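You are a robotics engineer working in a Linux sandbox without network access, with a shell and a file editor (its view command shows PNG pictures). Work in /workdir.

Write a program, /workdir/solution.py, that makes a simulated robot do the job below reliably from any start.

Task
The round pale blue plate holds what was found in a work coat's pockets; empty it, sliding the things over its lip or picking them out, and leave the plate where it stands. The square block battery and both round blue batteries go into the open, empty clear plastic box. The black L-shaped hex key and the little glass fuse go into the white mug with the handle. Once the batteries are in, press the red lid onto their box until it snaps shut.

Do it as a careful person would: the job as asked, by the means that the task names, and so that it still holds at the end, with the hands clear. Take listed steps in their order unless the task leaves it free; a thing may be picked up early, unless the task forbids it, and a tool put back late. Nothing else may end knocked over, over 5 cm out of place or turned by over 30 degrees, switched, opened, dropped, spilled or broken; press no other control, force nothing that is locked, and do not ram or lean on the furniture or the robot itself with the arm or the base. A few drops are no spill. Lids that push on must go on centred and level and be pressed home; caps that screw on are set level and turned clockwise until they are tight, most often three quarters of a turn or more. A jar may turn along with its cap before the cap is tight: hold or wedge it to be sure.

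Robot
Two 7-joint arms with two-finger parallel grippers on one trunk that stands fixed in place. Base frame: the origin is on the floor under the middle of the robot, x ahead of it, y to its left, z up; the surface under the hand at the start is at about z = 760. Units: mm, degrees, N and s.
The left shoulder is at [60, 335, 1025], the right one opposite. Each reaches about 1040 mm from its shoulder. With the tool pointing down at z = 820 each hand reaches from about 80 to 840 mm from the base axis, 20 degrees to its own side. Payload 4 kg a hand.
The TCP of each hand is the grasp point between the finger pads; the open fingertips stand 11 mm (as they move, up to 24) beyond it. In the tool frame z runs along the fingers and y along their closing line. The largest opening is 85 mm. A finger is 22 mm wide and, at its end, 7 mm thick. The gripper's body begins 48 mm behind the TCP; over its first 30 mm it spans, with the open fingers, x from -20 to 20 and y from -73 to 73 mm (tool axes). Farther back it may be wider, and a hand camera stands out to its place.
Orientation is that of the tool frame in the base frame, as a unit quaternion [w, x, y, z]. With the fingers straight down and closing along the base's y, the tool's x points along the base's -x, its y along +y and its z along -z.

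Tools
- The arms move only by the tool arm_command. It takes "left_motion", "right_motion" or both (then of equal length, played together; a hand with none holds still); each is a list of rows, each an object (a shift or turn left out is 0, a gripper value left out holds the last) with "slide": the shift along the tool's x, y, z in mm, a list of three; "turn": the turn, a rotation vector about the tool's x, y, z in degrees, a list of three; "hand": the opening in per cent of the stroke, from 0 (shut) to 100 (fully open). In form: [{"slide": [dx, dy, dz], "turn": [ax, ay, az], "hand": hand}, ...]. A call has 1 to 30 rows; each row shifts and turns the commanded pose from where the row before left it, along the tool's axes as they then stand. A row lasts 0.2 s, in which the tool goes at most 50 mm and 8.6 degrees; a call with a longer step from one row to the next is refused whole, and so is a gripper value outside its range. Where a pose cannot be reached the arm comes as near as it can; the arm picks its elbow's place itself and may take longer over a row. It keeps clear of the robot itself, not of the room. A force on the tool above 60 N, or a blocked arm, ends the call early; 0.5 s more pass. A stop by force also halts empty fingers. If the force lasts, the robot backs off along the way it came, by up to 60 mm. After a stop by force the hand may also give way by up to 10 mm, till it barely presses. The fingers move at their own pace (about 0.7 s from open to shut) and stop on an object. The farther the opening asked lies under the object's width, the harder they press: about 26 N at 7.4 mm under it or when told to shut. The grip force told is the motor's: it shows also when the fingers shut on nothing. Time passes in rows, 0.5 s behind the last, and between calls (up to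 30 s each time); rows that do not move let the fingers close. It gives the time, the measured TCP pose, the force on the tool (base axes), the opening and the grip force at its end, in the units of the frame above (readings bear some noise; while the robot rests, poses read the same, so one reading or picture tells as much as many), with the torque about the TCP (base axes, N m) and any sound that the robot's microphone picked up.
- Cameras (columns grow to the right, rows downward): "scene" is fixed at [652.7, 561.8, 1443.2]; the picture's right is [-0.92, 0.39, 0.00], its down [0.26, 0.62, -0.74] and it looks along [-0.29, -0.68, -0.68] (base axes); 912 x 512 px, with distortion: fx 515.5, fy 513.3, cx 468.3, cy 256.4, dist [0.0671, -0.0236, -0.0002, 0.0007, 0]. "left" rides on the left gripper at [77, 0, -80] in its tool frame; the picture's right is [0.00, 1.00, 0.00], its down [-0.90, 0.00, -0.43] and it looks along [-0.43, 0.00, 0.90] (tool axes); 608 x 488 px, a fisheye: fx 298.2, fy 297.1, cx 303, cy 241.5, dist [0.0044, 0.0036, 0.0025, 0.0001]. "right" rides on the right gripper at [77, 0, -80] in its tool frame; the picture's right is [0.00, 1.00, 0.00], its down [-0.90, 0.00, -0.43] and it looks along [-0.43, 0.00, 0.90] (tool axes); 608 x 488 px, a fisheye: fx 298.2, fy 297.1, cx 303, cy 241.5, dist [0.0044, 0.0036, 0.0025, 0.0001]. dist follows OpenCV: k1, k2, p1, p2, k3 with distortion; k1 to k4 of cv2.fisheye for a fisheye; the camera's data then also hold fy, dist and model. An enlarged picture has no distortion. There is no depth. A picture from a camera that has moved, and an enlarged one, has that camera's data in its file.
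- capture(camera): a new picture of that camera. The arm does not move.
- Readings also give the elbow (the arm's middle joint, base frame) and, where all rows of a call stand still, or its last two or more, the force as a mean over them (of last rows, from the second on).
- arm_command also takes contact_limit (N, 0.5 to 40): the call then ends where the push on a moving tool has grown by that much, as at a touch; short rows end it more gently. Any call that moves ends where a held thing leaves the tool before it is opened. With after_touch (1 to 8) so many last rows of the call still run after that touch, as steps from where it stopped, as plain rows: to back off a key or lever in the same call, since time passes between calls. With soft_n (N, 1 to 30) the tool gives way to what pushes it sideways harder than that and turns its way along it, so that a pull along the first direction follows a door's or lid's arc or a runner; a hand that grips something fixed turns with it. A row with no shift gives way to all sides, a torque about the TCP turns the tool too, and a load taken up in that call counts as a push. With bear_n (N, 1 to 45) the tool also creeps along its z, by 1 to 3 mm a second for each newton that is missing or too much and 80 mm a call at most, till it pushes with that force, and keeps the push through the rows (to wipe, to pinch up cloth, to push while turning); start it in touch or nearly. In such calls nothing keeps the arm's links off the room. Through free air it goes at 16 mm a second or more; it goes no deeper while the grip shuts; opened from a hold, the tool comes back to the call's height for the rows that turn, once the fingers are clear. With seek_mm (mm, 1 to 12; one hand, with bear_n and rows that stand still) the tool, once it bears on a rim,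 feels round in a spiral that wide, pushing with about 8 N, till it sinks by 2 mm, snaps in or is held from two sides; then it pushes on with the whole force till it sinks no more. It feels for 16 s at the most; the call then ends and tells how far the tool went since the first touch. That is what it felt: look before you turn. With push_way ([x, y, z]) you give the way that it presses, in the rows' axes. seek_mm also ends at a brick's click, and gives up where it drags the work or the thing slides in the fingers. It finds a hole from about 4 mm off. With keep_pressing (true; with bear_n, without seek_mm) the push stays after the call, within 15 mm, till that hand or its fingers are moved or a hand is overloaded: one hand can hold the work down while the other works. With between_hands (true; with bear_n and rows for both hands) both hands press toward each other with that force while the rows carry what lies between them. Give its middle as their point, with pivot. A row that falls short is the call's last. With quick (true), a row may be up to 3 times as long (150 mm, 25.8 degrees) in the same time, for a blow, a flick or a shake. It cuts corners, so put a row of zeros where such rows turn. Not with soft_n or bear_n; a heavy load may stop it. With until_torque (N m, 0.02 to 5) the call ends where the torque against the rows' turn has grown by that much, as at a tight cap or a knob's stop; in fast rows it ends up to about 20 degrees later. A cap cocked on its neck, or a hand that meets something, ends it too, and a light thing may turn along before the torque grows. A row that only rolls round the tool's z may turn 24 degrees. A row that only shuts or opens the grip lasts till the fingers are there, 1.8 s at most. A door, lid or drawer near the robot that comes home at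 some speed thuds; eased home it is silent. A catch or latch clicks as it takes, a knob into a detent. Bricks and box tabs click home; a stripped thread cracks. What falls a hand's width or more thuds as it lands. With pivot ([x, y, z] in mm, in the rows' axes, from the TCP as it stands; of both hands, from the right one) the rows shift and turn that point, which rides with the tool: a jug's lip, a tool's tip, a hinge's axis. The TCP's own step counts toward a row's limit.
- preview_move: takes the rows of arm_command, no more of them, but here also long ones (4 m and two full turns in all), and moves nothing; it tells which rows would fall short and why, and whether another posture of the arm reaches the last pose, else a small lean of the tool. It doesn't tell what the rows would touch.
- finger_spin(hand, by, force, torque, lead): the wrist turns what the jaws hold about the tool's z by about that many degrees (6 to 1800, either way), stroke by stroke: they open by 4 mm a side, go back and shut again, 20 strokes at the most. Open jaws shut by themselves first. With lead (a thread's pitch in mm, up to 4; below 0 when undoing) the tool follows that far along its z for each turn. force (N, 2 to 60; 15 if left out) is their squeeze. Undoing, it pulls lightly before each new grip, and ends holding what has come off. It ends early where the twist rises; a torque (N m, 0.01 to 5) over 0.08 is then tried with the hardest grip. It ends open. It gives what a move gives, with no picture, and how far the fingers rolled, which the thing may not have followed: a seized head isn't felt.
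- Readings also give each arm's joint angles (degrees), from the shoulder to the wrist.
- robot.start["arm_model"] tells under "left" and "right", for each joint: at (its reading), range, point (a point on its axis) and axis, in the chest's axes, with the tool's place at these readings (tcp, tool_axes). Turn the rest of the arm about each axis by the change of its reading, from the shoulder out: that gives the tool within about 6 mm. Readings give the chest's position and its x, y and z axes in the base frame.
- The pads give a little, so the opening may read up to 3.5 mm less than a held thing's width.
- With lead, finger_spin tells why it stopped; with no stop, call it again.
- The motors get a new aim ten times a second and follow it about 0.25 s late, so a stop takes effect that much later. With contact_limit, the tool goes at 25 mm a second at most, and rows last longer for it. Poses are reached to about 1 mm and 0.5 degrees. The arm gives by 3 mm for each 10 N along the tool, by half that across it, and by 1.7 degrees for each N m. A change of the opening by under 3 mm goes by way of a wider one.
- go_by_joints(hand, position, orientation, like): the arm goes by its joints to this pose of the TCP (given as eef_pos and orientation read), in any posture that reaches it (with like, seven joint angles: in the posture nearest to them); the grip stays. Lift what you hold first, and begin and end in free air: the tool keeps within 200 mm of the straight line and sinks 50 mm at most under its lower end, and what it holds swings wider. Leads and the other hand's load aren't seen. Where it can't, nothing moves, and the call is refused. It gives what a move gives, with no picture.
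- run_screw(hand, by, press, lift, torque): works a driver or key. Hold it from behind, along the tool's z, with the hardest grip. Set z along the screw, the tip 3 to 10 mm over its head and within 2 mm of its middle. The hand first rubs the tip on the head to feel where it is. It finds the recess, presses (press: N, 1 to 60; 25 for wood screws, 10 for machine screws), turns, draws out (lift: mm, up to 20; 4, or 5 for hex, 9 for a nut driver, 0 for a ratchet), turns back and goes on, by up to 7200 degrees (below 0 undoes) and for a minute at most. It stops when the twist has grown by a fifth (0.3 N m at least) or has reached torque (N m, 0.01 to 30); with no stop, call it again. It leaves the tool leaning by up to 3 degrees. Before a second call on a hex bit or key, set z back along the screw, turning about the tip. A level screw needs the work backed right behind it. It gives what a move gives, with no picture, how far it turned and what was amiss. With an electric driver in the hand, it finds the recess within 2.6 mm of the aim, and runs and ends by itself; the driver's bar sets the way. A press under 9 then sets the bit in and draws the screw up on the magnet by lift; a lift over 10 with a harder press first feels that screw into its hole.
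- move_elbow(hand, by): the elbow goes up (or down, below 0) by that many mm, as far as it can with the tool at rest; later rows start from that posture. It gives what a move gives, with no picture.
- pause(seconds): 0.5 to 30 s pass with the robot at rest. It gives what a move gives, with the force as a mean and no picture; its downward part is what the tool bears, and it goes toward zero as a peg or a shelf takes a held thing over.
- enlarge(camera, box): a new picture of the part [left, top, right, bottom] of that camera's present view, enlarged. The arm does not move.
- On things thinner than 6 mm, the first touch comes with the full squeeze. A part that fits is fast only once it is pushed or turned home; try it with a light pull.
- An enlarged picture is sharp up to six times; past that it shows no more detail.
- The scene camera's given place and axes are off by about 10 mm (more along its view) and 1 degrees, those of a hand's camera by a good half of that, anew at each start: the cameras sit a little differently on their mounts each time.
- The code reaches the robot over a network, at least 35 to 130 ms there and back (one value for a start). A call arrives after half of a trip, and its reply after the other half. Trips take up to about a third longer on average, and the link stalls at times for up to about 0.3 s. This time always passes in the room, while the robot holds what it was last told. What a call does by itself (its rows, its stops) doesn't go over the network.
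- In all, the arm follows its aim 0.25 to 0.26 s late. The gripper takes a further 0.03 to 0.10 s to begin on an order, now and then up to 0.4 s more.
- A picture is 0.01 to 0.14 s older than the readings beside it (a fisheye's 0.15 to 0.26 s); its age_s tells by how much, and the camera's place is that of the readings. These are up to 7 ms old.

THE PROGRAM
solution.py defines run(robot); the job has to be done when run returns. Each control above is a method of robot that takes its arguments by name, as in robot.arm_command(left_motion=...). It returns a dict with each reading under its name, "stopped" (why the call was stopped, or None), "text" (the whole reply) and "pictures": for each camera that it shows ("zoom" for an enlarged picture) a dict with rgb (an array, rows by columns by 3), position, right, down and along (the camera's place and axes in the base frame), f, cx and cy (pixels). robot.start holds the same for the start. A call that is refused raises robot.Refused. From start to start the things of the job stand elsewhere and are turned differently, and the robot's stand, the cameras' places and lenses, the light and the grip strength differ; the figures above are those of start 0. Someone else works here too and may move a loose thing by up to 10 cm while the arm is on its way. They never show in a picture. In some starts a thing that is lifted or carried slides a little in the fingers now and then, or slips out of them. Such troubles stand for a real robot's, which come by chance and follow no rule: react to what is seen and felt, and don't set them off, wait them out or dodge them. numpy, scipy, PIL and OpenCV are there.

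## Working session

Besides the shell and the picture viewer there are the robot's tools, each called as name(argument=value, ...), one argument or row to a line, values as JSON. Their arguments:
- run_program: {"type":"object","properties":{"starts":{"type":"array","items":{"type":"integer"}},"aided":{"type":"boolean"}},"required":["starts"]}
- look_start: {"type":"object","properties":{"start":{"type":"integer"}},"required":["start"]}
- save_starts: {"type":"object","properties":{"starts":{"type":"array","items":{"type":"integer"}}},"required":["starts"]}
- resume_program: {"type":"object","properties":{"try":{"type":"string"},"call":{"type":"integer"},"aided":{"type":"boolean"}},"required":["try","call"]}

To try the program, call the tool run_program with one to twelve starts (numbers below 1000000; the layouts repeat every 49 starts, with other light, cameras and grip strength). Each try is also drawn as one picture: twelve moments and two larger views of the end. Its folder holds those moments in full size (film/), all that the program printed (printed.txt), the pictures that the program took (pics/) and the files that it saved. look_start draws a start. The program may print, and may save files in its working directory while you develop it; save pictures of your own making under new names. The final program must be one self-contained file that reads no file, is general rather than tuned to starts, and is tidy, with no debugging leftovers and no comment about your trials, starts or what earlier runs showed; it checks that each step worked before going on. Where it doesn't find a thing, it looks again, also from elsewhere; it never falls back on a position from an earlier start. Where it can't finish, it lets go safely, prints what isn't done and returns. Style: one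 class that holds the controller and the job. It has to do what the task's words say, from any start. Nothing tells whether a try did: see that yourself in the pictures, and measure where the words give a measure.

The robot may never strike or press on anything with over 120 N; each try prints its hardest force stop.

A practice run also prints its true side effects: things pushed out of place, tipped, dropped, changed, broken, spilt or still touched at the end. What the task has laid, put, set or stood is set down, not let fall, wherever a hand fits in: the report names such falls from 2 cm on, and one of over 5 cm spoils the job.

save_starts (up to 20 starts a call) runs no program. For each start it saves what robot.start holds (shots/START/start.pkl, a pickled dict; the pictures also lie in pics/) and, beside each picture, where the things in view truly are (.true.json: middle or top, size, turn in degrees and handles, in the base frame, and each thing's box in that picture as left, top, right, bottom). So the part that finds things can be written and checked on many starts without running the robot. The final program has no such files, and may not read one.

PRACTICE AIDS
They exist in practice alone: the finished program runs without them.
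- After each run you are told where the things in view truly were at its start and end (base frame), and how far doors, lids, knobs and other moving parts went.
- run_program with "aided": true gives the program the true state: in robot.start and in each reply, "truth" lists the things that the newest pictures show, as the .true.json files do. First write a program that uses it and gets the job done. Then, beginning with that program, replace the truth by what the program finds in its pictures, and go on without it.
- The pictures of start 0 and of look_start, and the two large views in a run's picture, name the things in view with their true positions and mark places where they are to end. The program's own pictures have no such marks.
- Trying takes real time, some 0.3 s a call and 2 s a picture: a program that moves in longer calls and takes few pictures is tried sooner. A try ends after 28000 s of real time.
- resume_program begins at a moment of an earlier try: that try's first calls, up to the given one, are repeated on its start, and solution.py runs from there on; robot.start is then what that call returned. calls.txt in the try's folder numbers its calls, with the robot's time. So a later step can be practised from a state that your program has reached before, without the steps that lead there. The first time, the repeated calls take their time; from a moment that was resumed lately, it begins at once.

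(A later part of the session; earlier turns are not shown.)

```bash
cd /workdir/dev; cat wrap_log.py build.sh off.py; cat ../runs/029_start104/log.txt; cat ../runs/029_start104/printed.txt
```

```text
import pickle,sys,inspect,traceback
np.set_printoptions(precision=1,suppress=True,linewidth=200)
TN={'block':'block battery','cell':'aa battery','fuse':'glass fuse','key':'hex key','box':'food box','mug':'mug','lid':'lid'}
LOG=open('log.txt','w',buffering=1)
def log(*a): print(*a,file=LOG)
class Log(Job):
    n=0; truth=None
    def __init__(self,robot):
        Job.__init__(self,robot); self.truth=robot.start.get('truth') or []; self.known={x['name']:x for x in self.truth}
    def call(self,control,**a):
        try: r=Job.call(self,control,**a)
        except self.robot.Refused as e: log('! REFUSED',control,str(e)[:200]); raise
        if r.get('truth'): self.truth=r['truth']; self.known.update({x['name']:x for x in r['truth']})
        if control not in('pause','capture','enlarge'):
            h=a.get('hand') or ('left' if 'left_motion' in a else 'right')
            who=[f.function for f in inspect.stack(0)[1:8] if f.function not in('move_hands','move','call','shift','travel','<genexpr>')][:2]
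            heard=[l[:100] for l in r['text'].splitlines() if l.startswith('heard') or 'short' in l or 'out of reach' in l]
            log('  %5.1f %s %-26s'%(r['time_s'],h[0],'<'.join(who)),self.place(h),self.angles(h).round().astype(int),'w',self.width(h),'g',r[h+'_gripper_force'],'Fz',r[h+'_wrist_force'][2],(r['stopped'] or '').split('): ')[-1][:45],*heard)
        return r
    def view_of(self,hand,picture):
        v=Job.view_of(self,hand,picture); st=[f.function for f in inspect.stack(0)[1:9] if f.function not in('look','<listcomp>','look_down','look_twice','view_of')]
        v.tag='%02d_%s_%s'%(self.n,st[0],hand[0]); self.n+=1
        d={k:x for k,x in vars(v).items() if k not in('tones','free')}; d['truth']=self.truth; d['known']=dict(self.known); d['mount']=self.mount[hand].copy(); d['rgb']=cv2.imencode('.png',v.rgb[:,:,::-1])[1]
        d['state']={k:(getattr(self,k) if k=='plate' or getattr(self,k) is None else dict(vars(getattr(self,k)))) for k in('plate','box','mug','lid')}
        pickle.dump(d,open('v%s.pkl'%v.tag,'wb')); return v
    def off(self,kind,t):
        C=[x for x in self.truth if x['name']==TN[kind]]
        if not C: return ''
        x=min(C,key=lambda x:apart(x['centre'],t.at)); c=np.array(x['centre'],float)
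        if kind=='key': c=c-(1 if x['tilt']<90 else -1)*15.3*heading(x['yaw']+90)
        if kind=='mug': c=c-17*heading(x['yaw'])
        return 'err %s %.1f tilt %s z %s'%(((t.at-c)@spin(x['yaw']))[:2],nearest(t.yaw-x['yaw'],0,180)*(kind!='mug'),x.get('tilt'),x['foot_top_z'])
    def survey_bench(self):
        Job.survey_bench(self); log('# plate',self.plate,*[(k,getattr(self,k).at,round(getattr(self,k).yaw),round(float(getattr(self,k).share),2)) for k in('box','mug','lid')])
    def update(self,kind,hand,views):
        b=getattr(self,kind); r=Job.update(self,kind,hand,views); t=getattr(self,kind)
        log('#' if r else '!','update',views[0].tag,kind,r,t.at,'%.1f'%t.yaw,'tilt %.1f'%np.degrees(np.arccos(min(1,t.axes[2,2]))),'share %.2f'%getattr(t,'share',0),'moved %.1f'%apart(b.at,t.at),self.off(kind,t)); return r
    def locate(self,hand,kind):
        n=self.n; t,o=Job.locate(self,hand,kind)
        log('#' if t and self.n==n+2 else '!','locate',kind,n,self.n-n,*((t.at-self.plate,t.size,'%.0f score %.2f cost %.1f'%(t.yaw,t.score,self.best_grasp(hand,t,o).cost),self.off(kind,t)) if t else ())); return t,o
    def find_again(self,views,thing):
        t=Job.find_again(self,views,thing)
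        log('#' if t else '!','again',views[0].tag,*((t.at-thing.at,'%.1f score %.2f'%(nearest(t.yaw-thing.yaw,0,180),t.score),self.off(t.kind,t)) if t else ())); return t
    def arrived(self,hand,kind):
        r=Job.arrived(self,hand,kind); log('#' if r else '!','arrived',kind,r,self.contents); return r
    def key_in_hand(self,view,grasp):
        r=Job.key_in_hand(self,view,grasp); x=self.known.get('hex key',{}); k=r[0]@view.tool[1].T+view.tool[0]
        log('#' if abs(r[1])<10 else '!','key sunk',r[1],k[:,2].min().round(),k[:,2].max().round(),x.get('tilt'),x.get('foot_top_z')); return r
    def lid_in_hand(self,view,grasp):
        r=Job.lid_in_hand(view,grasp); x=self.known.get('lid',{})
        log('# lid in hand',r[0]-grasp.lid[0],Rotation.from_matrix(grasp.lid[1].T@r[1]).as_rotvec(degrees=True),x.get('tilt'),x.get('foot_top_z')); return r
    def holds(self,hand):
        was=self.held.get(hand); r=Job.holds(self,hand)
        if was and not r: log('! lost',getattr(getattr(was,'thing',0),'kind','lid'),self.place(hand),self.width(hand),[f.function for f in inspect.stack(0)[1:3]])
        return r
def wrap(name):
    def f(self,*a):
        r=getattr(Job,name)(self,*a); log('#' if r else '!',name,r); return r
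    setattr(Log,name,f)
for name in('pick','put_in_box','put_fuse_in_mug','put_key_in_mug','pick_lid','lay_lid','press_lid'): wrap(name)
MAIN=Log
def run(robot):
    try: MAIN(robot).run()
    except Exception: log('! EXC',traceback.format_exc()); raise
#!/bin/sh
cd /workdir/dev; cat p_head.py p_vis.py p_move.py p_see0.py p_see1.py p_see2.py p_job.py "$@" > ../solution.py; python -m py_compile ../solution.py; rm -rf ../__pycache__; wc -l ../solution.py
"""offline harness"""
import sys,os,time,glob,pickle; sys.path.insert(0,'/workdir/dev')
from data import *
PARTS=['p_head','p_vis','p_move','p_see0','p_see1','p_see2','p_job']
src=''.join(open(f'/workdir/dev/{p}.py').read() for p in PARTS if os.path.exists(f'/workdir/dev/{p}.py'))
open('/workdir/dev/built.py','w').write(src)
from built import *
np.set_printoptions(precision=1,suppress=True,linewidth=200)
RUNS=sorted(r for r in glob.glob('/workdir/runs/0[2-9]*') if glob.glob(r+'/v02*') and '025_start69' not in r and '025_start107' not in r)
def job(): return Job(SimpleNamespace(start={}))
def true_plate(V):
    for v in V:
        if 'plate' in v.known: return at_height(v.known['plate']['centre'],TABLE)
    return at_height(np.array(V[0].known['block battery']['centre'])-[31.5,-35,0],TABLE)
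def setup(run):
    V=views(run); J=job(); J.plate=true_plate(V); c=run+'/mount.pkl'
    for v in V: remount(v,np.zeros(6)); v.free=unhidden(v)
    J.survey=[v for v in V if 'survey' in v.tag]
    if os.path.exists(c): J.mount=pickle.load(open(c,'rb'))
    else:
        for h,s in (('left',[40,230,0]),('right',[10,-150,0])):
            t=time.time(); J.calibrate(h,[v for v in J.survey if v.hand==h],J.plate+s)
            print(run[-12:],h,J.mount[h].round(2).tolist(),round(time.time()-t,1))
        pickle.dump(J.mount,open(c,'wb'))
    for v in V: remount(v,J.mount[v.hand]); v.free=unhidden(v)
    T=next(v.known['food box'] for v in V if 'food box' in v.known); J.box=SimpleNamespace(at=at_height(T['centre'],826.6),yaw=T['yaw'],axes=spin(T['yaw']))
    T=next(v.known['mug'] for v in V if 'mug' in v.known); J.mug=SimpleNamespace(at=at_height(T['centre'],855)-17*heading(T['yaw']),yaw=0,axes=spin(0))
    T=next((v.known['lid'] for v in V if 'lid' in v.known)); J.lid=SimpleNamespace(at=at_height(T['centre'],787),yaw=T['yaw'],axes=spin(T['yaw']))
    for h in SIDE: J.balance(h,[v for v in J.survey if v.hand==h])
    for v in V: v.tones=tones(v,J.tint[v.hand])
    return J,V
def tagged(V,*t): return [v for v in V if any(x in v.tag for x in t)]

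def truth(v,name):
    c=[x for x in v.truth if x['name']==name]; return c[0] if c else v.known.get(name)
def draw(v,shape,at,axes,im=None,col=(0,255,0)):
    im=v.rgb.copy() if im is None else im
    for p in project(v,silhouette(shape,at,axes,v.place)[0]): cv2.circle(im,tuple(np.rint(p).astype(int)),1,col,-1)
    return im
TN={'block':'block battery','cell':'aa battery','fuse':'glass fuse','key':'hex key'}
def conv(kind,x):
    c=np.array(x['centre'],float); yaw=x['yaw']; side=1 if x.get('tilt',0)<90 else -1
    if kind=='key': c=c-side*15.5*heading(yaw+90)
    return c,yaw,side
def err(t,v):
    C=[conv(t.kind,x) for x in v.truth if x['name']==TN[t.kind]]
    if not C: return None
    c,yaw,side=min(C,key=lambda c:apart(c[0],t.at)); d=(t.at-c)@spin(yaw)
    return np.r_[d[:2],nearest(t.yaw-yaw,0,360 if t.kind=='key' else 180)]
def groups(V,tag):
    G=[]
    for i,v in enumerate(V):
        if tag in v.tag:
            if i and tag in V[i-1].tag and len(G[-1])<2: G[-1].append(v)
            else: G.append([v])
    return G
    3.6 r swing<survey_bench         [ 352.9 -194.  1010.1] [-90  20   0] w 85.1 g 0.1 Fz 0.0 
    7.5 l swing<survey_bench         [ 382.6  246.7 1009.7] [90 20  0] w 85.2 g 0.1 Fz 0.9 
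   10.9 l survey_bench<survey_bench  [382.1 216.7 940.6] [45  5  0] w 85.2 g 0.0 Fz -0.1 
   14.1 l survey_bench<survey_bench  [412.8 214.6 979.8] [15 20  0] w 85.2 g 0.0 Fz 0.7 
   16.7 l survey_bench<survey_bench  [ 413.3  217.  1030.6] [10  0  0] w 85.2 g 0.2 Fz -0.4 
   21.4 l survey_bench<survey_bench  [382.3 216.4 959. ] [100  -8   0] w 85.2 g 0.0 Fz -0.4 
   24.8 l survey_bench<survey_bench  [362.  216.6 930.3] [135  10   0] w 85.2 g 0.0 Fz -0.3 
   28.2 l survey_bench<survey_bench  [352.6 216.5 989.1] [180  -5   0] w 85.2 g 0.1 Fz 0.3 
# plate [347.4 -17.6 760. ] ('box', array([438.5, 288.6, 827. ]), 90, 0.95) ('mug', array([ 346.5, -285.2,  854.4]), 0, 0.88) ('lid', array([ 559.3, -100.4,  787. ]), 89, 0.94)
   46.4 r swing<park                 [ 400.3 -380.4 1050.1] [-90   0   0] w 85.1 g 0.1 Fz 0.5 
   52.4 l swing<look_down            [347.3  77.2 914.5] [90 20  0] w 85.2 g 0.1 Fz -0.2 
   53.5 l look_down<look_twice       [347.   78.3 868.7] [90 20  0] w 85.2 g 0.2 Fz 0.0 
   55.8 l look_down<look_twice       [347.4  77.1 914.9] [90 20  0] w 85.2 g 0.0 Fz 0.4 
   57.2 l swing<look_down            [392.5   2.6 914.8] [90 20  0] w 85.2 g 0.1 Fz -0.2 
   58.3 l look_down<look_twice       [391.7   1.3 867.5] [90 20  0] w 85.2 g 0.1 Fz -0.4 
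# locate cell 16 2 [-18.6  24.4  11.3] (50.0, 14.0, 14.0) 85 score 531.26 cost 0.1 err [-0.9  0.1] -1.4 tilt 13 z [763.0, 780.0]
   61.1 l pick<f                     [392.4   1.6 917.3] [90 20  0] w 85.2 g 0.1 Fz -0.7 
   62.5 l grip<pick                  [391.8   1.8 916.5] [90 20  0] w 26.7 g 0.1 Fz 0.0 
   64.8 l swing<pick                 [328.8   6.5 915.1] [85  0  0] w 26.7 g 0.0 Fz 0.5 
   66.0 l pick<f                     [327.    8.5 855.4] [84  0  0] w 26.7 g 0.1 Fz 0.5 
# again 18_pick_l [-0.1  1.8 -0. ] 1.0 score 490.80 err [-2.6 -0.1] -0.4 tilt 13 z [763.0, 780.0]
   69.9 l settle<pick                [328.    7.9 805.6] [86  0  0] w 26.7 g 0.0 Fz -1.2 
   70.7 l settle<pick                [328.4   7.8 805.9] [86  0  0] w 26.7 g 0.0 Fz -0.5 
   71.5 l settle<pick                [327.9   9.  806.5] [86  0  0] w 26.7 g 0.0 Fz -0.1 
   73.4 l lower<pick                 [328.4   8.7 789.5] [86  0  0] w 26.7 g 0.0 Fz 0.0 
   74.4 l grip<pick                  [328.4   8.7 789.6] [86  0  0] w 14.3 g 24.6 Fz 0.2 
   75.6 l pick<f                     [329.1   8.5 810.8] [86  0  0] w 14.3 g 24.5 Fz 0.1 
# pick True
   77.0 l carry<put_in_box           [327.7  10.1 915.6] [86  0  0] w 14.3 g 24.8 Fz 0.0 
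   80.3 l swing<carry                [393.6 288.6 915.5] [-180    0    0] w 14.3 g 24.4 Fz -0.6 
   81.2 l carry<put_in_box           [392.8 288.9 911.9] [-180    0    0] w 14.3 g 24.5 Fz 0.2 
# update 19_put_in_box_l box True [439.7 289.6 826.4] 90.2 tilt 0.0 share 0.99 moved 1.5 err [ 0.4 -0.3] 0.2 tilt 0 z [766.0, 827.0]
   84.0 l settle<put_in_box          [441.3 310.6 859. ] [-180    0    0] w 14.3 g 24.6 Fz 0.6 
   84.8 l settle<put_in_box          [439.8 311.  861.4] [180   0   0] w 14.3 g 24.8 Fz -0.8 
   87.2 l put_in_box<f               [438.7 310.4 817.1] [180   0   0] w 14.3 g 25.1 Fz -0.3 
   90.4 l lower<put_in_box           [437.9 311.1 795.7] [180   0   0] w 14.3 g 24.8 Fz 1.0 the force on the tool changed by as much as w
   91.6 l grip<let_go                [437.9 311.1 795.7] [180   0   0] w 20.7 g 0.2 Fz 0.1 
   93.0 l put_in_box<f               [437.5 310.4 871.3] [180   0   0] w 20.7 g 0.0 Fz 1.2 
# put_in_box True
   94.0 l look_down<arrived          [437.6 308.7 915.2] [180   0   0] w 20.7 g 0.0 Fz 0.6 
   95.5 l grip<look_down             [437.9 308.7 915. ] [180   0   0] w 84.9 g 0.1 Fz 0.7 
   97.8 l swing<look_down            [394.1 289.7 914.9] [180  20   0] w 84.9 g 0.0 Fz 0.6 
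   98.6 l look_down<arrived          [395.7 289.1 895. ] [180  20   0] w 84.9 g 0.0 Fz 0.2 
# update 20_arrived_l box True [439.7 289.6 826.5] 90.1 tilt 0.0 share 1.00 moved 0.0 err [ 0.4 -0.3] 0.1 tilt 0 z [766.0, 827.0]
# arrived cell True {'box': 444, 'mug': 0.0}
  101.0 l look_down<look_twice       [396.3 288.9 915.4] [180  20   0] w 84.9 g 0.1 Fz -0.1 
  107.0 l swing<look_down            [346.8  78.  915.4] [90 20  0] w 84.9 g 0.0 Fz -0.4 
  108.0 l look_down<look_twice       [346.2  77.3 866.9] [90 20  0] w 84.9 g 0.0 Fz 0.8 
  110.5 l look_down<look_twice       [346.4  77.7 916.4] [90 20  0] w 84.9 g 0.0 Fz 0.4 
  111.8 l swing<look_down            [391.5   2.4 914.6] [90 20  0] w 84.9 g 0.1 Fz 0.4 
  112.9 l look_down<look_twice       [392.2   2.4 868.9] [90 20  0] w 84.9 g 0.0 Fz -1.4 
# locate cell 21 2 [-48.9 -14.3  11.3] (50.0, 14.0, 14.0) 91 score 576.90 cost 2.9 err [-0.   0.8] -1.3 tilt 1 z [765.0, 779.0]
  115.7 l pick<f                     [391.8   0.8 914.5] [90 20  0] w 84.9 g 0.1 Fz -0.5 
  117.1 l grip<pick                  [391.8   0.5 914.2] [90 20  0] w 27.2 g 0.0 Fz -1.1 
  120.0 l swing<pick                 [297.6 -19.  915.1] [91  0  0] w 27.2 g 0.1 Fz 0.0 
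  121.2 l pick<f                     [296.8 -19.1 854.6] [91  0  0] w 27.2 g 0.0 Fz 0.2 
# again 23_pick_l [-1.   2.4  0. ] 1.0 score 522.86 err [-2.4 -0.1] -0.3 tilt 1 z [765.0, 779.0]
  125.1 l settle<pick                [298.7 -14.8 806.9] [92  0  0] w 27.2 g 0.1 Fz 1.2 
  125.9 l settle<pick                [296.8 -16.7 807.1] [92  0  0] w 27.2 g 0.0 Fz 0.2 
  127.7 l lower<pick                 [295.9 -16.7 791.4] [92  0  0] w 27.2 g 0.9 Fz 2.9 
  128.9 l grip<pick                  [295.9 -16.8 790.2] [92  0  0] w 14.0 g 27.3 Fz -0.5 
  130.1 l pick<f                     [295.8 -17.6 810. ] [92  0  0] w 14.0 g 26.6 Fz -0.4 
# pick True
  131.7 l carry<put_in_box           [296.2 -18.9 915.3] [92  0  0] w 14.0 g 27.7 Fz -0.8 
  134.7 l swing<carry                [394.2 289.5 914.9] [-180    0    0] w 14.0 g 27.0 Fz -0.4 
  135.5 l carry<put_in_box           [395.1 288.9 911.5] [-180    0    0] w 14.0 g 27.6 Fz 0.2 
# update 24_put_in_box_l box True [439.7 289.8 826.2] 90.1 tilt 0.0 share 0.96 moved 0.2 err [ 0.2 -0.3] 0.1 tilt 0 z [766.0, 827.0]
  138.0 l settle<put_in_box          [426.7 269.  859.6] [-180    0    0] w 14.0 g 27.2 Fz 0.6 
  138.8 l settle<put_in_box          [427.4 268.7 862.1] [-180    0    0] w 14.0 g 27.8 Fz -0.1 
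  141.2 l put_in_box<f               [426.2 267.6 817. ] [-180    0    0] w 14.0 g 27.4 Fz -0.2 
  144.3 l lower<put_in_box           [426.8 267.1 796.3] [-180    0    0] w 14.0 g 27.7 Fz 0.5 the force on the tool changed by as much as w
  145.3 l grip<let_go                [426.8 267.1 796.2] [-180    0    0] w 20.8 g 0.1 Fz -0.6 
  146.7 l put_in_box<f               [425.5 267.3 871.5] [-180    0    0] w 20.8 g 0.2 Fz 1.7 
< truncated lines 198-216 >
...gain 28_pick_l [-0.2 -1.2  0. ] -1.6 score 857.54 err [ 0.6 -0.6] -0.5 tilt 0 z [764.0, 813.0]
  177.2 l settle<pick                [376.4 -54.1 839.5] [89  0  0] w 36.3 g 0.1 Fz -0.4 
  178.1 l settle<pick                [378.7 -53.8 840.3] [89  0  0] w 36.3 g 0.0 Fz 0.1 
  180.5 l lower<pick                 [380.3 -53.6 815.5] [89  0  0] w 36.3 g 0.0 Fz 0.1 
  181.7 l grip<pick                  [380.4 -53.7 815.7] [89  0  0] w 17.7 g 25.1 Fz 0.8 
  182.9 l pick<f                     [379.5 -54.1 836.1] [89  0  0] w 17.7 g 25.1 Fz -1.0 
# pick True
  184.1 l carry<put_in_box           [380.  -53.2 914.6] [89  0  0] w 17.7 g 25.3 Fz -0.2 
  187.3 l swing<carry                [394.4 289.7 914.9] [-180    0    0] w 17.7 g 24.5 Fz -1.2 
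  188.1 l carry<put_in_box           [394.6 289.7 911.8] [-180    0    0] w 17.7 g 24.5 Fz -0.2 
# update 29_put_in_box_l box True [439.6 289.5 826.4] 90.1 tilt 0.0 share 0.99 moved 0.2 err [ 0.5 -0.4] 0.1 tilt 0 z [766.0, 827.0]
  190.7 l settle<put_in_box          [439.3 250.4 885. ] [-180    0    0] w 17.7 g 24.9 Fz 0.0 
  191.5 l settle<put_in_box          [439.6 251.4 887.4] [-180    0    0] w 17.7 g 24.6 Fz -0.2 
  193.9 l put_in_box<f               [438.7 251.  843.3] [-180    0    0] w 17.7 g 24.6 Fz -0.1 
  197.0 l lower<put_in_box           [439.7 251.3 823.7] [-180    0    0] w 17.7 g 25.0 Fz -0.2 the force on the tool changed by as much as w
  198.2 l lower<put_in_box           [439.8 251.3 823.7] [-180    0    0] w 17.7 g 25.1 Fz -0.1 the force on the tool changed by as much as w
  199.2 l grip<let_go                [439.8 251.3 823.7] [-180    0    0] w 25.5 g 0.0 Fz 0.7 
  200.6 l put_in_box<f               [440.2 251.9 898.8] [-180    0    0] w 25.5 g 0.0 Fz -0.9 
# put_in_box True
  201.4 l look_down<arrived          [440.8 251.7 914.7] [-180    0    0] w 25.5 g 0.0 Fz -1.2 
  202.8 l grip<look_down             [440.3 251.9 914.8] [-180    0    0] w 85.0 g 0.0 Fz -1.2 
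  205.2 l swing<look_down            [394.5 289.9 915.1] [-180   20    0] w 85.0 g 0.1 Fz 0.9 
  206.0 l look_down<arrived          [394.  288.6 893.7] [180  20   0] w 85.0 g 0.1 Fz -1.2 
# update 30_arrived_l box True [439.6 289.6 826.3] 90.1 tilt 0.0 share 1.00 moved 0.1 err [ 0.4 -0.4] 0.1 tilt 0 z [766.0, 827.0]
# arrived block True {'box': 1496, 'mug': 0.0}
  208.7 l park<take_turn             [394.2 290.2 964.6] [180  20   0] w 85.0 g 0.1 Fz -0.2 
  215.2 l swing<park                 [ 399.8  379.7 1050. ] [90  0  0] w 85.0 g 0.0 Fz -0.2 
  217.7 r swing<look_down            [ 346.8 -112.4  915.3] [-90  20   0] w 85.1 g 0.1 Fz -1.0 
  218.8 r look_down<look_twice       [ 346.3 -112.1  867.7] [-90  20   0] w 85.1 g 0.1 Fz -0.6 
  221.1 r look_down<look_twice       [ 346.8 -112.7  915.2] [-90  20   0] w 85.1 g 0.1 Fz -0.3 
  222.5 r swing<look_down            [391.8 -36.9 915. ] [-90  20   0] w 85.1 g 0.0 Fz -0.8 
  223.5 r look_down<look_twice       [393.1 -37.9 867.7] [-90  20   0] w 85.1 g 0.0 Fz 0.0 
# locate fuse 31 2 [41.8 36.   7.4] (32.0, 6.3, 6.3) 90 score 0.76 cost 0.2 err [-0.7  0.6] 0.2 tilt 30 z [763.0, 771.0]
  226.3 r pick<f                     [391.7 -39.1 915.9] [-90  20   0] w 85.1 g 0.0 Fz -0.9 
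  227.7 r grip<pick                  [391.8 -39.  915.6] [-90  20   0] w 15.7 g 0.0 Fz -0.2 
  228.8 r swing<pick                 [389.4 -12.6 914.6] [-90  20   0] w 15.7 g 0.1 Fz -0.7 
  230.0 r pick<f                     [389.5 -13.6 852.6] [-90  20   0] w 15.7 g 0.1 Fz 0.1 
# again 33_pick_r [-0.2 -3.   0. ] 0.2 score 0.78 err [2.3 0.4] 0.4 tilt 30 z [763.0, 771.0]
  234.2 r settle<pick                [389.7  11.4 800.6] [-90  20   0] w 15.7 g 0.0 Fz 0.1 
  235.0 r settle<pick                [389.3  11.1 800.3] [-90  20   0] w 15.7 g 0.0 Fz 0.4 
  237.9 r lower<pick                 [389.4  10.6 790.6] [-90  20   0] w 15.7 g 0.0 Fz -0.2 the force on the tool changed by as much as w
  238.9 r grip<pick                  [389.4  10.6 790.6] [-90  20   0] w 6.5 g 32.8 Fz 0.4 
  240.2 r pick<f                     [388.9  10.9 810.5] [-90  20   0] w 6.5 g 33.0 Fz -0.3 
# pick True
  241.6 r carry<aim_at_mug           [390.3   9.  930. ] [-90  20   0] w 6.5 g 32.6 Fz -0.9 
  245.1 r swing<carry                [ 346.2 -345.4  929.6] [-90  20   0] w 6.5 g 32.8 Fz -0.3 
# update 34_aim_at_mug_r mug True [ 346.7 -285.   855.2] -0.0 tilt 0.0 share 0.96 moved 0.3 err [-1.  -1.4] -0.0 tilt 0 z [760.0, 855.0]
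  247.8 r put_fuse_in_mug<f          [ 345.2 -284.8  899.8] [-90   0   0] w 6.5 g 32.4 Fz 0.5 
  248.6 r settle<put_fuse_in_mug     [ 347.  -285.1  882.5] [-90   0   0] w 6.5 g 33.2 Fz -0.8 
  250.8 r put_fuse_in_mug<f          [ 348.6 -284.2  844.1] [-90   0   0] w 6.5 g 32.5 Fz -0.1 
  252.9 r lower<put_fuse_in_mug      [ 349.1 -284.2  834.3] [-90   0   0] w 6.5 g 32.2 Fz 0.3 the force on the tool changed by as much as w
  253.7 r put_fuse_in_mug<f          [ 348.8 -284.8  835.9] [-90   0   0] w 6.5 g 32.4 Fz -0.3 
  255.1 r grip<let_go                [ 348.8 -284.8  836. ] [-90   0   0] w 9.9 g 0.0 Fz 0.8 
  256.7 r put_fuse_in_mug<f          [ 349.1 -284.8  921.2] [-90   0   0] w 9.9 g 0.1 Fz 0.0 
# put_fuse_in_mug True
  258.1 r grip<look_down             [ 349.3 -284.9  921. ] [-90   0   0] w 85.0 g 0.1 Fz 0.2 
  261.0 r swing<look_down            [ 347.2 -329.9  923.8] [-90  20   0] w 85.0 g 0.1 Fz -0.3 
# update 35_arrived_r mug True [ 346.7 -285.1  854.9] 0.0 tilt 0.0 share 0.98 moved 0.1 err [-1.  -1.5] -0.0 tilt 0 z [760.0, 855.0]
# arrived fuse True {'box': 1496, 'mug': np.int64(241)}
  264.9 r swing<look_down            [ 348.2 -112.9  914.4] [-90  20   0] w 85.0 g 0.1 Fz 0.3 
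  266.1 r look_down<look_twice       [ 347.8 -114.1  869.6] [-90  20   0] w 85.0 g 0.0 Fz 0.1 
  268.4 r look_down<look_twice       [ 348.4 -114.8  914.2] [-90  20   0] w 85.0 g 0.2 Fz -0.2 
  269.8 r swing<look_down            [393.  -37.9 914.6] [-90  20   0] w 85.0 g 0.1 Fz -0.5 
  270.9 r look_down<look_twice       [392.9 -38.5 867.5] [-90  20   0] w 85.0 g 0.1 Fz -0.9 
# locate key 36 2 [  2.  -17.7   6.8] (95.0, 36.0, 5.0) 0 score 0.74 cost 0.3 err [-0.8 -0.8] 0.1 tilt 0 z [764.0, 770.0]
  277.9 r pick<f                     [391.7 -38.4 915.6] [-90  20   0] w 85.0 g 0.1 Fz -0.4 
  279.3 r grip<pick                  [391.9 -38.1 915.5] [-90  20   0] w 14.3 g 0.0 Fz 0.1 
  288.6 r swing<pick                 [288.7 -36.4 915.2] [-180   20    0] w 14.3 g 0.1 Fz -0.4 
  289.8 r pick<f                     [287.  -36.5 852.6] [180  20   0] w 14.3 g 0.0 Fz 0.7 
# again 38_pick_r [-1. -0.  0.] -0.1 score 0.71 err [-1.8 -0.8] 0.1 tilt 0 z [764.0, 770.0]
  294.1 r settle<pick                [309.4 -36.7 797.9] [-180   20    0] w 14.3 g 0.0 Fz 0.1 
  294.9 r settle<pick                [309.6 -35.7 799.2] [-180   20    0] w 14.3 g 0.1 Fz 0.0 
  297.9 r lower<pick                 [311.4 -34.7 790.6] [-180   20    0] w 14.3 g 0.0 Fz 1.7 the force on the tool changed by as much as w
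  298.9 r grip<pick                  [311.4 -34.6 790.7] [-180   20    0] w 5.7 g 31.8 Fz 0.5 
  300.4 r pick<f                     [311.  -35.5 810.9] [-180   20    0] w 5.7 g 32.0 Fz -0.5 
# pick True
  301.8 r carry<aim_at_mug           [310.6 -37.7 930.2] [-180   20    0] w 5.7 g 31.9 Fz -0.3 
  312.9 r swing<carry                [ 336.2 -344.4  930.1] [-100   20    0] w 5.7 g 31.5 Fz -0.2 
# update 39_aim_at_mug_r mug True [ 346.8 -285.1  855.1] -0.0 tilt 0.0 share 0.94 moved 0.1 err [-1.  -1.6] -0.0 tilt 0 z [760.0, 855.0]
# key sunk 3 902.0 907.0 0 [903.0, 908.0]
  315.4 r put_key_in_mug<f           [ 335.5 -345.1  985.6] [-100   20    0] w 5.7 g 31.7 Fz -0.2 
  321.2 r swing<carry                [ 359.4 -276.   989.3] [-100  -52    0] w 5.7 g 31.6 Fz -0.4 
  322.2 r settle<put_key_in_mug      [ 358.9 -274.6  962. ] [-100  -52    0] w 5.7 g 31.8 Fz 0.2 
  326.4 r put_key_in_mug<f           [ 361.2 -275.9  875.3] [-100  -52    0] w 5.7 g 31.7 Fz -0.8 
  329.4 r lower<put_key_in_mug       [ 361.4 -277.1  857.2] [-100  -52    0] w 5.7 g 31.8 Fz 0.4 the force on the tool changed by as much as w
  330.4 r grip<let_go                [ 361.9 -276.   857.5] [-100  -52    0] w 13.5 g 0.0 Fz 0.6 
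  332.2 r put_key_in_mug<f           [ 366.6 -244.4  901.9] [-100  -52    0] w 14.1 g 0.0 Fz 0.1 
  333.6 r put_key_in_mug<f           [ 366.5 -245.5 1002.6] [-100  -52    0] w 14.1 g 0.1 Fz 0.0 
# put_key_in_mug True
  335.0 r grip<look_down             [ 366.  -245.5 1002.1] [-100  -52    0] w 85.3 g 0.0 Fz 0.8 
  340.4 r swing<look_down            [ 338.9 -329.3  923.3] [-100   20    0] w 85.3 g 0.0 Fz -0.2 
# update 40_arrived_r mug True [ 346.9 -285.3  855. ] 0.0 tilt 0.0 share 0.99 moved 0.2 err [-1.  -1.4] -0.0 tilt 0 z [760.0, 855.0]
# arrived key True {'box': 1496, 'mug': np.int64(865)}
  342.7 r park<take_turn             [ 337.5 -328.5  966.1] [-99  20   0] w 85.3 g 0.1 Fz -0.9 
  344.6 r swing<park                 [ 400.3 -380.1 1049.7] [-90   0   0] w 85.3 g 0.1 Fz -0.2 
  346.1 l grip<pick_lid              [ 399.9  379.7 1050.1] [90  0  0] w 29.9 g 0.1 Fz -0.3 
  348.7 l swing<pick_lid             [518.1 -68.7 915.1] [89 23  0] w 29.9 g 0.0 Fz 0.2 
  349.7 l pick_lid<f                 [518.  -67.3 876.9] [89 23  0] w 29.9 g 0.0 Fz -0.5 
# update 41_pick_lid_l lid True [ 559.5 -101.   787. ] 90.1 tilt 0.7 share 1.00 moved 0.6 err [ 1.  -0.5] 0.1 tilt 0 z [770.0, 787.0]
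  352.4 l pick_lid<f                 [519.2 -68.4 915.1] [89 23  0] w 29.9 g 0.1 Fz -0.7 
  353.8 l swing<pick_lid             [516.9 -99.1 914.3] [90 20  1] w 29.9 g 0.1 Fz 0.2 
  355.0 l pick_lid<f                 [518.9 -99.5 849.1] [91 20  1] w 29.9 g 0.0 Fz 0.2 
  356.8 l settle<pick_lid            [516.7 -99.2 818.2] [90 20  0] w 29.9 g 0.0 Fz -0.5 
  360.2 l lower<pick_lid             [ 515.9 -100.   809. ] [90 20  0] w 29.9 g 0.1 Fz 0.7 the force on the tool changed by as much as w
  361.1 l settle<pick_lid            [517.5 -99.4 808.9] [90 20  0] w 29.9 g 0.0 Fz 0.6 
  361.9 l settle<pick_lid            [517.1 -99.2 810. ] [90 20  0] w 29.9 g 0.1 Fz 0.7 
  363.5 l grip<pick_lid              [517.  -99.2 810.1] [90 20  0] w 11.9 g 20.8 Fz -0.4 
  364.3 l grip<pick_lid              [517.  -99.2 810.1] [90 20  0] w 11.9 g 20.7 Fz -0.8 
  365.7 l pick_lid<f                 [517.3 -99.2 830.3] [90 20  0] w 11.9 g 21.0 Fz -0.4 
# pick_lid True
  367.7 l carry<lay_lid              [ 516.3 -100.4  915.4] [90 20  1] w 0.0 g 27.1 Fz 0.8 the held thing left the tool; the commanded p
! lost lid [ 516.3 -100.4  915.4] 0.0 ['carry', 'lay_lid']
! lay_lid False
  369.1 l grip<look_down             [ 516.3 -100.4  915.4] [90 20  1] w 85.4 g 0.0 Fz 0.2 
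  370.6 l swing<look_down            [516.1  -4.9 915.1] [90 20  0] w 85.4 g 0.0 Fz -0.2 
  371.4 l look_down<look_twice       [517.4  -6.1 910.3] [90 20  0] w 85.4 g 0.1 Fz 0.0 
  374.2 l swing<look_down            [561.  -80.8 914.7] [90 20  0] w 85.4 g 0.1 Fz -1.1 
  375.1 l look_down<look_twice       [562.1 -80.2 910.7] [90 20  0] w 85.4 g 0.1 Fz 0.5 
! update 42_close_box_l lid False [ 530.8 -105.3  787.7] 86.5 tilt 0.6 share 1.00 moved 15.3 err [ 1.3 -0.1] 0.5 tilt 0 z [770.0, 787.0]
  378.2 l grip<pick_lid              [562.1 -80.2 911. ] [90 20  0] w 30.0 g 0.1 Fz 0.5 
  379.6 l swing<pick_lid             [489.  -75.2 915.5] [86 20 -1] w 30.0 g 0.0 Fz 0.1 
  380.7 l pick_lid<f                 [489.3 -75.4 878.2] [86 20 -1] w 30.0 g 0.0 Fz -0.1 
# update 44_pick_lid_l lid True [ 530.9 -104.9  787.1] 86.4 tilt 0.6 share 1.00 moved 0.4 err [ 0.9 -0. ] 0.4 tilt 0 z [770.0, 787.0]
  383.3 l pick_lid<f                 [490.2 -74.5 915.7] [86 20 -1] w 30.0 g 0.0 Fz 0.2 
  384.3 l swing<pick_lid             [ 489.  -100.9  915.1] [87 20  1] w 30.0 g 0.0 Fz 0.2 
  385.6 l pick_lid<f                 [ 489.2 -101.7  848.7] [87 20  0] w 30.0 g 0.0 Fz -0.3 
  387.4 l settle<pick_lid            [489.2 -99.1 817.1] [87 20  0] w 30.0 g 0.1 Fz 1.1 
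  388.2 l settle<pick_lid            [488.6 -99.9 818.2] [87 20  0] w 30.0 g 0.0 Fz 0.2 
  391.5 l lower<pick_lid             [ 488.2 -100.2  808.9] [87 20  0] w 30.0 g 0.2 Fz 0.5 the force on the tool changed by as much as w
  392.3 l settle<pick_lid            [ 488.2 -100.2  808.9] [87 20  0] w 30.0 g 0.2 Fz 1.0 
  393.1 l settle<pick_lid            [ 488.9 -100.7  810. ] [87 20  0] w 30.0 g 0.0 Fz -0.2 
  394.3 l grip<pick_lid              [ 488.9 -100.8  810.4] [87 20  1] w 12.4 g 19.8 Fz -0.1 
  395.6 l grip<pick_lid              [ 489.  -100.8  810.4] [87 20  1] w 12.4 g 33.9 Fz -0.1 
  397.0 l pick_lid<f                 [ 488.8 -100.6  830.7] [87 20  1] w 12.4 g 34.3 Fz -0.9 
# pick_lid True
  398.3 l carry<lay_lid              [ 488.8 -100.4  915.8] [86 20  1] w 12.4 g 33.8 Fz -0.6 
  401.6 l swing<carry                [490.4 347.8 915.2] [90 20  0] w 12.4 g 34.0 Fz -1.5 
  402.4 l carry<lay_lid              [490.4 347.5 905. ] [90 20  0] w 12.4 g 34.2 Fz -0.2 
# lid in hand [-0.4 -0.  -0.2] [-0.  -0.9 -0. ] 1 [865.0, 884.0]
# update 45_lay_lid_l box True [440.2 289.9 826.6] 90.0 tilt 0.0 share 0.99 moved 0.6 err [0.1 0.2] 0.0 tilt 0 z [766.0, 827.0]
  405.8 l lay_lid<f                  [396.8 292.2 895.1] [90 21  0] w 12.4 g 33.9 Fz 1.0 
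  406.6 l settle<lay_lid             [398.3 291.6 879. ] [90 21  0] w 12.4 g 34.2 Fz 0.1 
  407.4 l settle<lay_lid             [398.2 291.6 879. ] [90 21  0] w 12.4 g 33.8 Fz -0.7 
  408.2 l settle<lay_lid             [397.8 290.5 879.9] [90 21  0] w 12.4 g 33.9 Fz -1.1 
  409.0 l settle<lay_lid             [397.  291.7 879.6] [90 21  0] w 12.4 g 33.6 Fz -1.8 
  411.4 l lower<lay_lid              [396.5 291.3 867. ] [90 21  0] w 12.4 g 33.4 Fz 2.4 the force on the tool changed by as much as w
  412.2 l lay_lid<f                  [396.8 291.4 868. ] [90 21  0] w 12.4 g 33.7 Fz -0.9 
  413.2 l grip<let_go                [396.9 291.4 868. ] [90 21  0] w 16.7 g 0.1 Fz 0.2 
  414.4 l lay_lid<f                  [397.6 291.4 898.2] [90 21  0] w 16.7 g 0.1 Fz -0.2 
# lay_lid True
  415.2 l press_lid<f                [397.6 291.5 915.6] [90 21  0] w 16.7 g 0.1 Fz -0.3 
  416.2 l grip<press_lid             [397.6 291.5 915.3] [90 21  0] w 0.0 g 27.0 Fz 0.3 
  418.6 l swing<press_lid            [440.6 320.1 929.8] [90  0  0] w 0.0 g 27.3 Fz 0.3 
# update 46_press_lid_l lid True [439.8 290.5 834.7] 90.2 tilt 0.4 share 0.98 moved 0.7 err [-0.5 -0.2] 0.2 tilt 0 z [818.0, 835.0]
  421.5 l press_lid<f                [440.1 290.7 880.1] [90  0  0] w 0.0 g 27.4 Fz 0.3 
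  425.2 l lower<press_lid            [438.9 291.2 855.3] [90  0  0] w 0.0 g 23.7 Fz -0.1 the force on the tool changed by as much as w
  427.4 l press_lid<f                [439.5 290.9 853.6] [90  0  0] w 0.0 g 24.0 Fz 29.0  heard: snap
  428.6 l press_lid<f                [438.9 290.9 880.1] [90  0  0] w 0.0 g 27.6 Fz -0.8 
# press_lid True
  429.8 l park<run                   [441.5 290.1 965.2] [90  0  0] w 0.0 g 27.3 Fz 0.0 
  431.5 l swing<park                 [ 399.8  380.3 1050. ] [90  0  0] w 0.0 g 27.2 Fz -0.2 
Done.
```

```bash
cd /workdir/runs; for r in 024* 025* 027* 028* 029*; do echo == $r; grep -E 'grip<pick_lid|pick_lid<f|lost' $r/log.txt | grep -vE 'w (29|30)\.' | cut -c1-150; done | head -100; grep -h 'lid in hand\|update.*press_lid' 029*/log.txt
```

```text
== 024_start12
== 024_start16
== 024_start4
== 024_start8
== 025_start107
  697.4 l grip<pick_lid                [520.2 -69.  809.4] [91. 21. -0.] w 12.0 g 15.0 Fz 0.3 J [175 -79  93  86  77  66   7] E 1105 
  698.8 l grip<pick_lid                [520.2 -69.  809.4] [91. 21. -0.] w 12.0 g 34.2 Fz -0.3 J [175 -79  93  86  77  66   7] E 1105 
== 025_start120
  245.0 l grip<pick_lid                [566.8 -48.5 810. ] [90. 20. -0.] w 11.7 g 18.4 Fz 0.7 J [ 18  52 -19  76  -3  42  63] E 1281 
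  246.0 l grip<pick_lid                [566.8 -48.5 810. ] [90. 20. -0.] w 11.7 g 43.7 Fz 0.3 J [ 18  52 -19  76  -3  42  63] E 1281 
== 025_start133
  240.7 l grip<pick_lid                [567.2 -98.3 810. ] [90. 20.  0.] w 12.2 g 11.7 Fz 0.8 J [ 25  54 -14  69  -6  45  61] E 1266 
  241.7 l grip<pick_lid                [567.1 -98.3 810. ] [90. 20.  0.] w 12.2 g 30.5 Fz 0.7 J [ 25  54 -14  69  -6  45  61] E 1266 
== 025_start57
  238.2 l grip<pick_lid                [ 517.1 -148.6  810.2] [90. 20. -0.] w 12.0 g 8.6 Fz -0.1 J [ 38  52  -1  73 -20  43  64] E 1281 
  238.9 l grip<pick_lid                [ 517.1 -148.6  810.2] [90. 20. -0.] w 12.0 g 21.2 Fz 0.7 J [ 38  52  -1  73 -20  43  64] E 1281 
== 025_start59
  243.1 l grip<pick_lid                [516.2 -98.2 809.7] [90. 20. -0.] w 11.9 g 13.4 Fz -0.3 J [ 29  49  -9  81 -14  38  65] E 1299 
  243.9 l grip<pick_lid                [516.2 -98.2 809.7] [90. 20. -0.] w 11.9 g 30.6 Fz 0.0 J [ 29  49  -9  81 -14  38  65] E 1299 
== 025_start69
  615.5 l grip<pick_lid                [339.2 190.7 814.5] [78. 18. -7.] w 7.4 g 0.0 Fz 0.4 J [  57   83  111  140  -74  117 -175] E 1064 
  616.5 l grip<pick_lid                [339.2 190.7 814.5] [78. 18. -7.] w 24.4 g 0.0 Fz -0.4 J [  57   83  111  140  -74  117 -175] E 1064 
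  641.5 l grip<pick_lid                [350.  180.7 806.2] [76. 20. -9.] w 8.6 g 0.2 Fz 0.1 J [  57   84  108  140  -79  117 -175] E 1065 
  642.5 l grip<pick_lid                [350.  180.7 806.2] [76. 20. -9.] w 24.3 g 0.2 Fz -1.0 J [  57   84  108  140  -79  117 -175] E 1065 
  668.8 l grip<pick_lid                [354.  173.1 804.8] [ 75.  21. -10.] w 7.0 g 0.0 Fz 0.1 J [  58   83  106  140  -81  117 -175] E 1066 
  669.7 l grip<pick_lid                [354.  173.1 804.8] [ 75.  21. -10.] w 24.1 g 0.1 Fz -0.2 J [  58   83  106  140  -81  117 -175] E 1066 
  695.4 l grip<pick_lid                [354.7 160.4 805. ] [ 73.  22. -12.] w 8.5 g 0.1 Fz 0.1 J [  59   83  105  140  -83  117 -175] E 1071 
  696.4 l grip<pick_lid                [354.7 160.4 805. ] [ 73.  22. -12.] w 24.9 g 0.0 Fz -0.1 J [  59   83  105  140  -83  117 -175] E 1071 
  729.2 l grip<pick_lid                [516.8 -98.4 804.2] [ 71.  23. -13.] w 8.5 g 0.1 Fz -0.9 J [   6   60  -53   89 -127  -32 -148] E 1238 
  730.1 l grip<pick_lid                [516.8 -98.4 804.2] [ 71.  23. -13.] w 23.5 g 0.1 Fz 0.1 J [   6   60  -53   89 -127  -32 -148] E 1238 
== 025_start76
  238.4 l grip<pick_lid                [ 566.9 -149.2  809.4] [90. 20. -0.] w 11.9 g 17.3 Fz -0.7 J [ 37  57   2  61 -23  51  67] E 1252 
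  239.2 l grip<pick_lid                [ 566.9 -149.2  809.4] [90. 20. -0.] w 11.9 g 42.9 Fz 0.0 J [ 37  57   2  61 -23  51  67] E 1252 
== 025_start82
  246.5 l grip<pick_lid                [516.8 -98.4 810.3] [90. 20. -0.] w 11.9 g 16.9 Fz -0.1 J [ 49  50  26  81 -50  50  89] E 1290 
  247.7 l grip<pick_lid                [516.8 -98.4 810.3] [90. 20. -0.] w 11.9 g 28.9 Fz 0.2 J [ 49  50  26  81 -50  50  89] E 1290 
== 027_start107
  302.7 l grip<pick_lid                [517.3 -98.5 809.7] [90. 20. -0.] w 12.0 g 14.1 Fz 0.4 J [ 32  49  -4  80 -20  40  69] E 1301 
  303.6 l grip<pick_lid                [517.2 -98.5 809.7] [90. 20. -0.] w 12.0 g 34.1 Fz -0.1 J [ 32  49  -4  80 -20  40  69] E 1301 
== 027_start69
  309.7 l grip<pick_lid                [516.6 -98.6 809.8] [90. 20. -0.] w 12.0 g 21.5 Fz 0.4 J [ 32  49  -4  80 -20  40  69] E 1298 
  311.0 l grip<pick_lid                [516.6 -98.6 809.8] [90. 20. -0.] w 12.0 g 36.4 Fz -0.2 J [ 32  49  -4  80 -20  40  69] E 1298 
== 028_start1
  349.2 l grip<pick_lid              [513.9 -94.9 808.1] [88 20 -7] w 11.8 g 8.9 Fz 2.4 
  350.4 l grip<pick_lid              [513.8 -94.9 808. ] [88 20 -7] w 11.8 g 20.7 Fz 2.5 
  351.7 l pick_lid<f                 [513.6 -93.8 828.2] [88 20 -7] w 11.8 g 21.2 Fz -1.0 
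== 028_start10
  333.6 l grip<pick_lid              [513.7 -94.1 808.3] [87 20 -8] w 12.3 g 11.9 Fz 0.0 
  334.6 l grip<pick_lid              [513.7 -94.1 808.3] [87 20 -8] w 12.3 g 27.3 Fz 0.4 
  335.9 l pick_lid<f                 [513.9 -93.4 827.5] [87 20 -8] w 12.3 g 28.3 Fz 1.6 
== 029_start104
  363.5 l grip<pick_lid              [517.  -99.2 810.1] [90 20  0] w 11.9 g 20.8 Fz -0.4 
  364.3 l grip<pick_lid              [517.  -99.2 810.1] [90 20  0] w 11.9 g 20.7 Fz -0.8 
  365.7 l pick_lid<f                 [517.3 -99.2 830.3] [90 20  0] w 11.9 g 21.0 Fz -0.4 
! lost lid [ 516.3 -100.4  915.4] 0.0 ['carry', 'lay_lid']
  394.3 l grip<pick_lid              [ 488.9 -100.8  810.4] [87 20  1] w 12.4 g 19.8 Fz -0.1 
  395.6 l grip<pick_lid              [ 489.  -100.8  810.4] [87 20  1] w 12.4 g 33.9 Fz -0.1 
  397.0 l pick_lid<f                 [ 488.8 -100.6  830.7] [87 20  1] w 12.4 g 34.3 Fz -0.9 
== 029_start154
  361.1 l grip<pick_lid              [517.2 -99.2 809.5] [90 20  0] w 11.8 g 17.8 Fz 0.6 
  361.9 l grip<pick_lid              [517.2 -99.3 809.5] [90 20  0] w 11.8 g 18.0 Fz -0.1 
  363.3 l pick_lid<f                 [517.3 -99.4 828.9] [90 20  0] w 11.8 g 17.8 Fz -0.2 
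== 029_start2
  346.1 l grip<pick_lid              [566.2 -98.1 810.1] [90 21  0] w 11.6 g 9.1 Fz 0.6 
  346.9 l grip<pick_lid              [566.2 -98.1 810. ] [90 21  0] w 11.6 g 20.6 Fz -0.2 
  348.2 l pick_lid<f                 [566.4 -98.2 830.3] [90 21  0] w 11.6 g 20.8 Fz -0.4 
== 029_start205
  341.9 l grip<pick_lid              [518.  -99.  810.2] [91 20  1] w 11.9 g 8.0 Fz 0.0 
  342.9 l grip<pick_lid              [518.  -99.  810.2] [91 20  1] w 11.9 g 20.6 Fz 0.2 
  344.3 l pick_lid<f                 [517.1 -98.3 829.6] [91 20  1] w 11.9 g 20.6 Fz 0.0 
== 029_start256
  366.4 l grip<pick_lid              [517.1 -48.7 810.7] [90 20  0] w 11.8 g 19.3 Fz 0.1 
  367.4 l grip<pick_lid              [517.3 -48.6 810.7] [90 20  0] w 11.8 g 43.2 Fz 0.3 
  368.9 l pick_lid<f                 [517.8 -48.  830.4] [90 20  0] w 11.8 g 43.1 Fz 0.3 
== 029_start54
  348.1 l grip<pick_lid              [ 517.  -100.3  810.6] [91 20  1] w 12.3 g 10.5 Fz -0.1 
  348.9 l grip<pick_lid              [ 517.  -100.3  810.6] [91 20  1] w 12.3 g 24.6 Fz -0.7 
  350.3 l pick_lid<f                 [516.7 -99.9 830.5] [91 20  1] w 12.3 g 24.6 Fz -0.6 
# lid in hand [-0.4 -0.  -0.2] [-0.  -0.9 -0. ] 1 [865.0, 884.0]
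# update 46_press_lid_l lid True [439.8 290.5 834.7] 90.2 tilt 0.4 share 0.98 moved 0.7 err [-0.5 -0.2] 0.2 tilt 0 z [818.0, 835.0]
# lid in hand [-1.7 -0.3 -0.3] [-0.  -0.8  0. ] 0 [865.0, 883.0]
# update 43_press_lid_l lid True [440.  290.2 834.8] 90.0 tilt 0.8 share 1.00 moved 0.3 err [-1.2  0. ] -0.0 tilt 0 z [818.0, 835.0]
# lid in hand [-0.8  0.1  0.4] [ 0.  -0.9  0. ] 0 [865.0, 883.0]
# update 43_press_lid_l lid True [489.5 290.5 835.1] 89.9 tilt 0.8 share 0.98 moved 0.6 err [-0.5 -0.5] -0.1 tilt 0 z [818.0, 835.0]
# lid in hand [ 0.5  0.1 -0.2] [-0.  -1.  -0.1] 1 [866.0, 885.0]
# update 43_press_lid_l lid True [440.9 292.1 838.3] 90.6 tilt 5.1 share 0.95 moved 2.1 err [-1.1  1. ] -0.4 tilt 4 z [815.0, 845.0]
# lid in hand [ 0.3 -0.3 -0.2] [-0.  -0.8  0. ] 1 [865.0, 884.0]
# update 43_press_lid_l lid True [440.2 340.8 835.8] 90.0 tilt 0.7 share 1.00 moved 0.8 err [-0.8  0.2] -0.0 tilt 0 z [818.0, 835.0]
# lid in hand [-1.1  0.1 -0.2] [ 0.  -0.9 -0.1] 1 [865.0, 884.0]
# update 43_press_lid_l lid True [440.1 290.3 835.1] 89.9 tilt 1.0 share 1.00 moved 0.5 err [-0.3  0.1] -0.1 tilt 0 z [818.0, 835.0]grep: 024_start12/log.txt: No such file or directory
grep: 024_start16/log.txt: No such file or directory
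grep: 024_start4/log.txt: No such file or directory
grep: 024_start8/log.txt: No such file or directory
```

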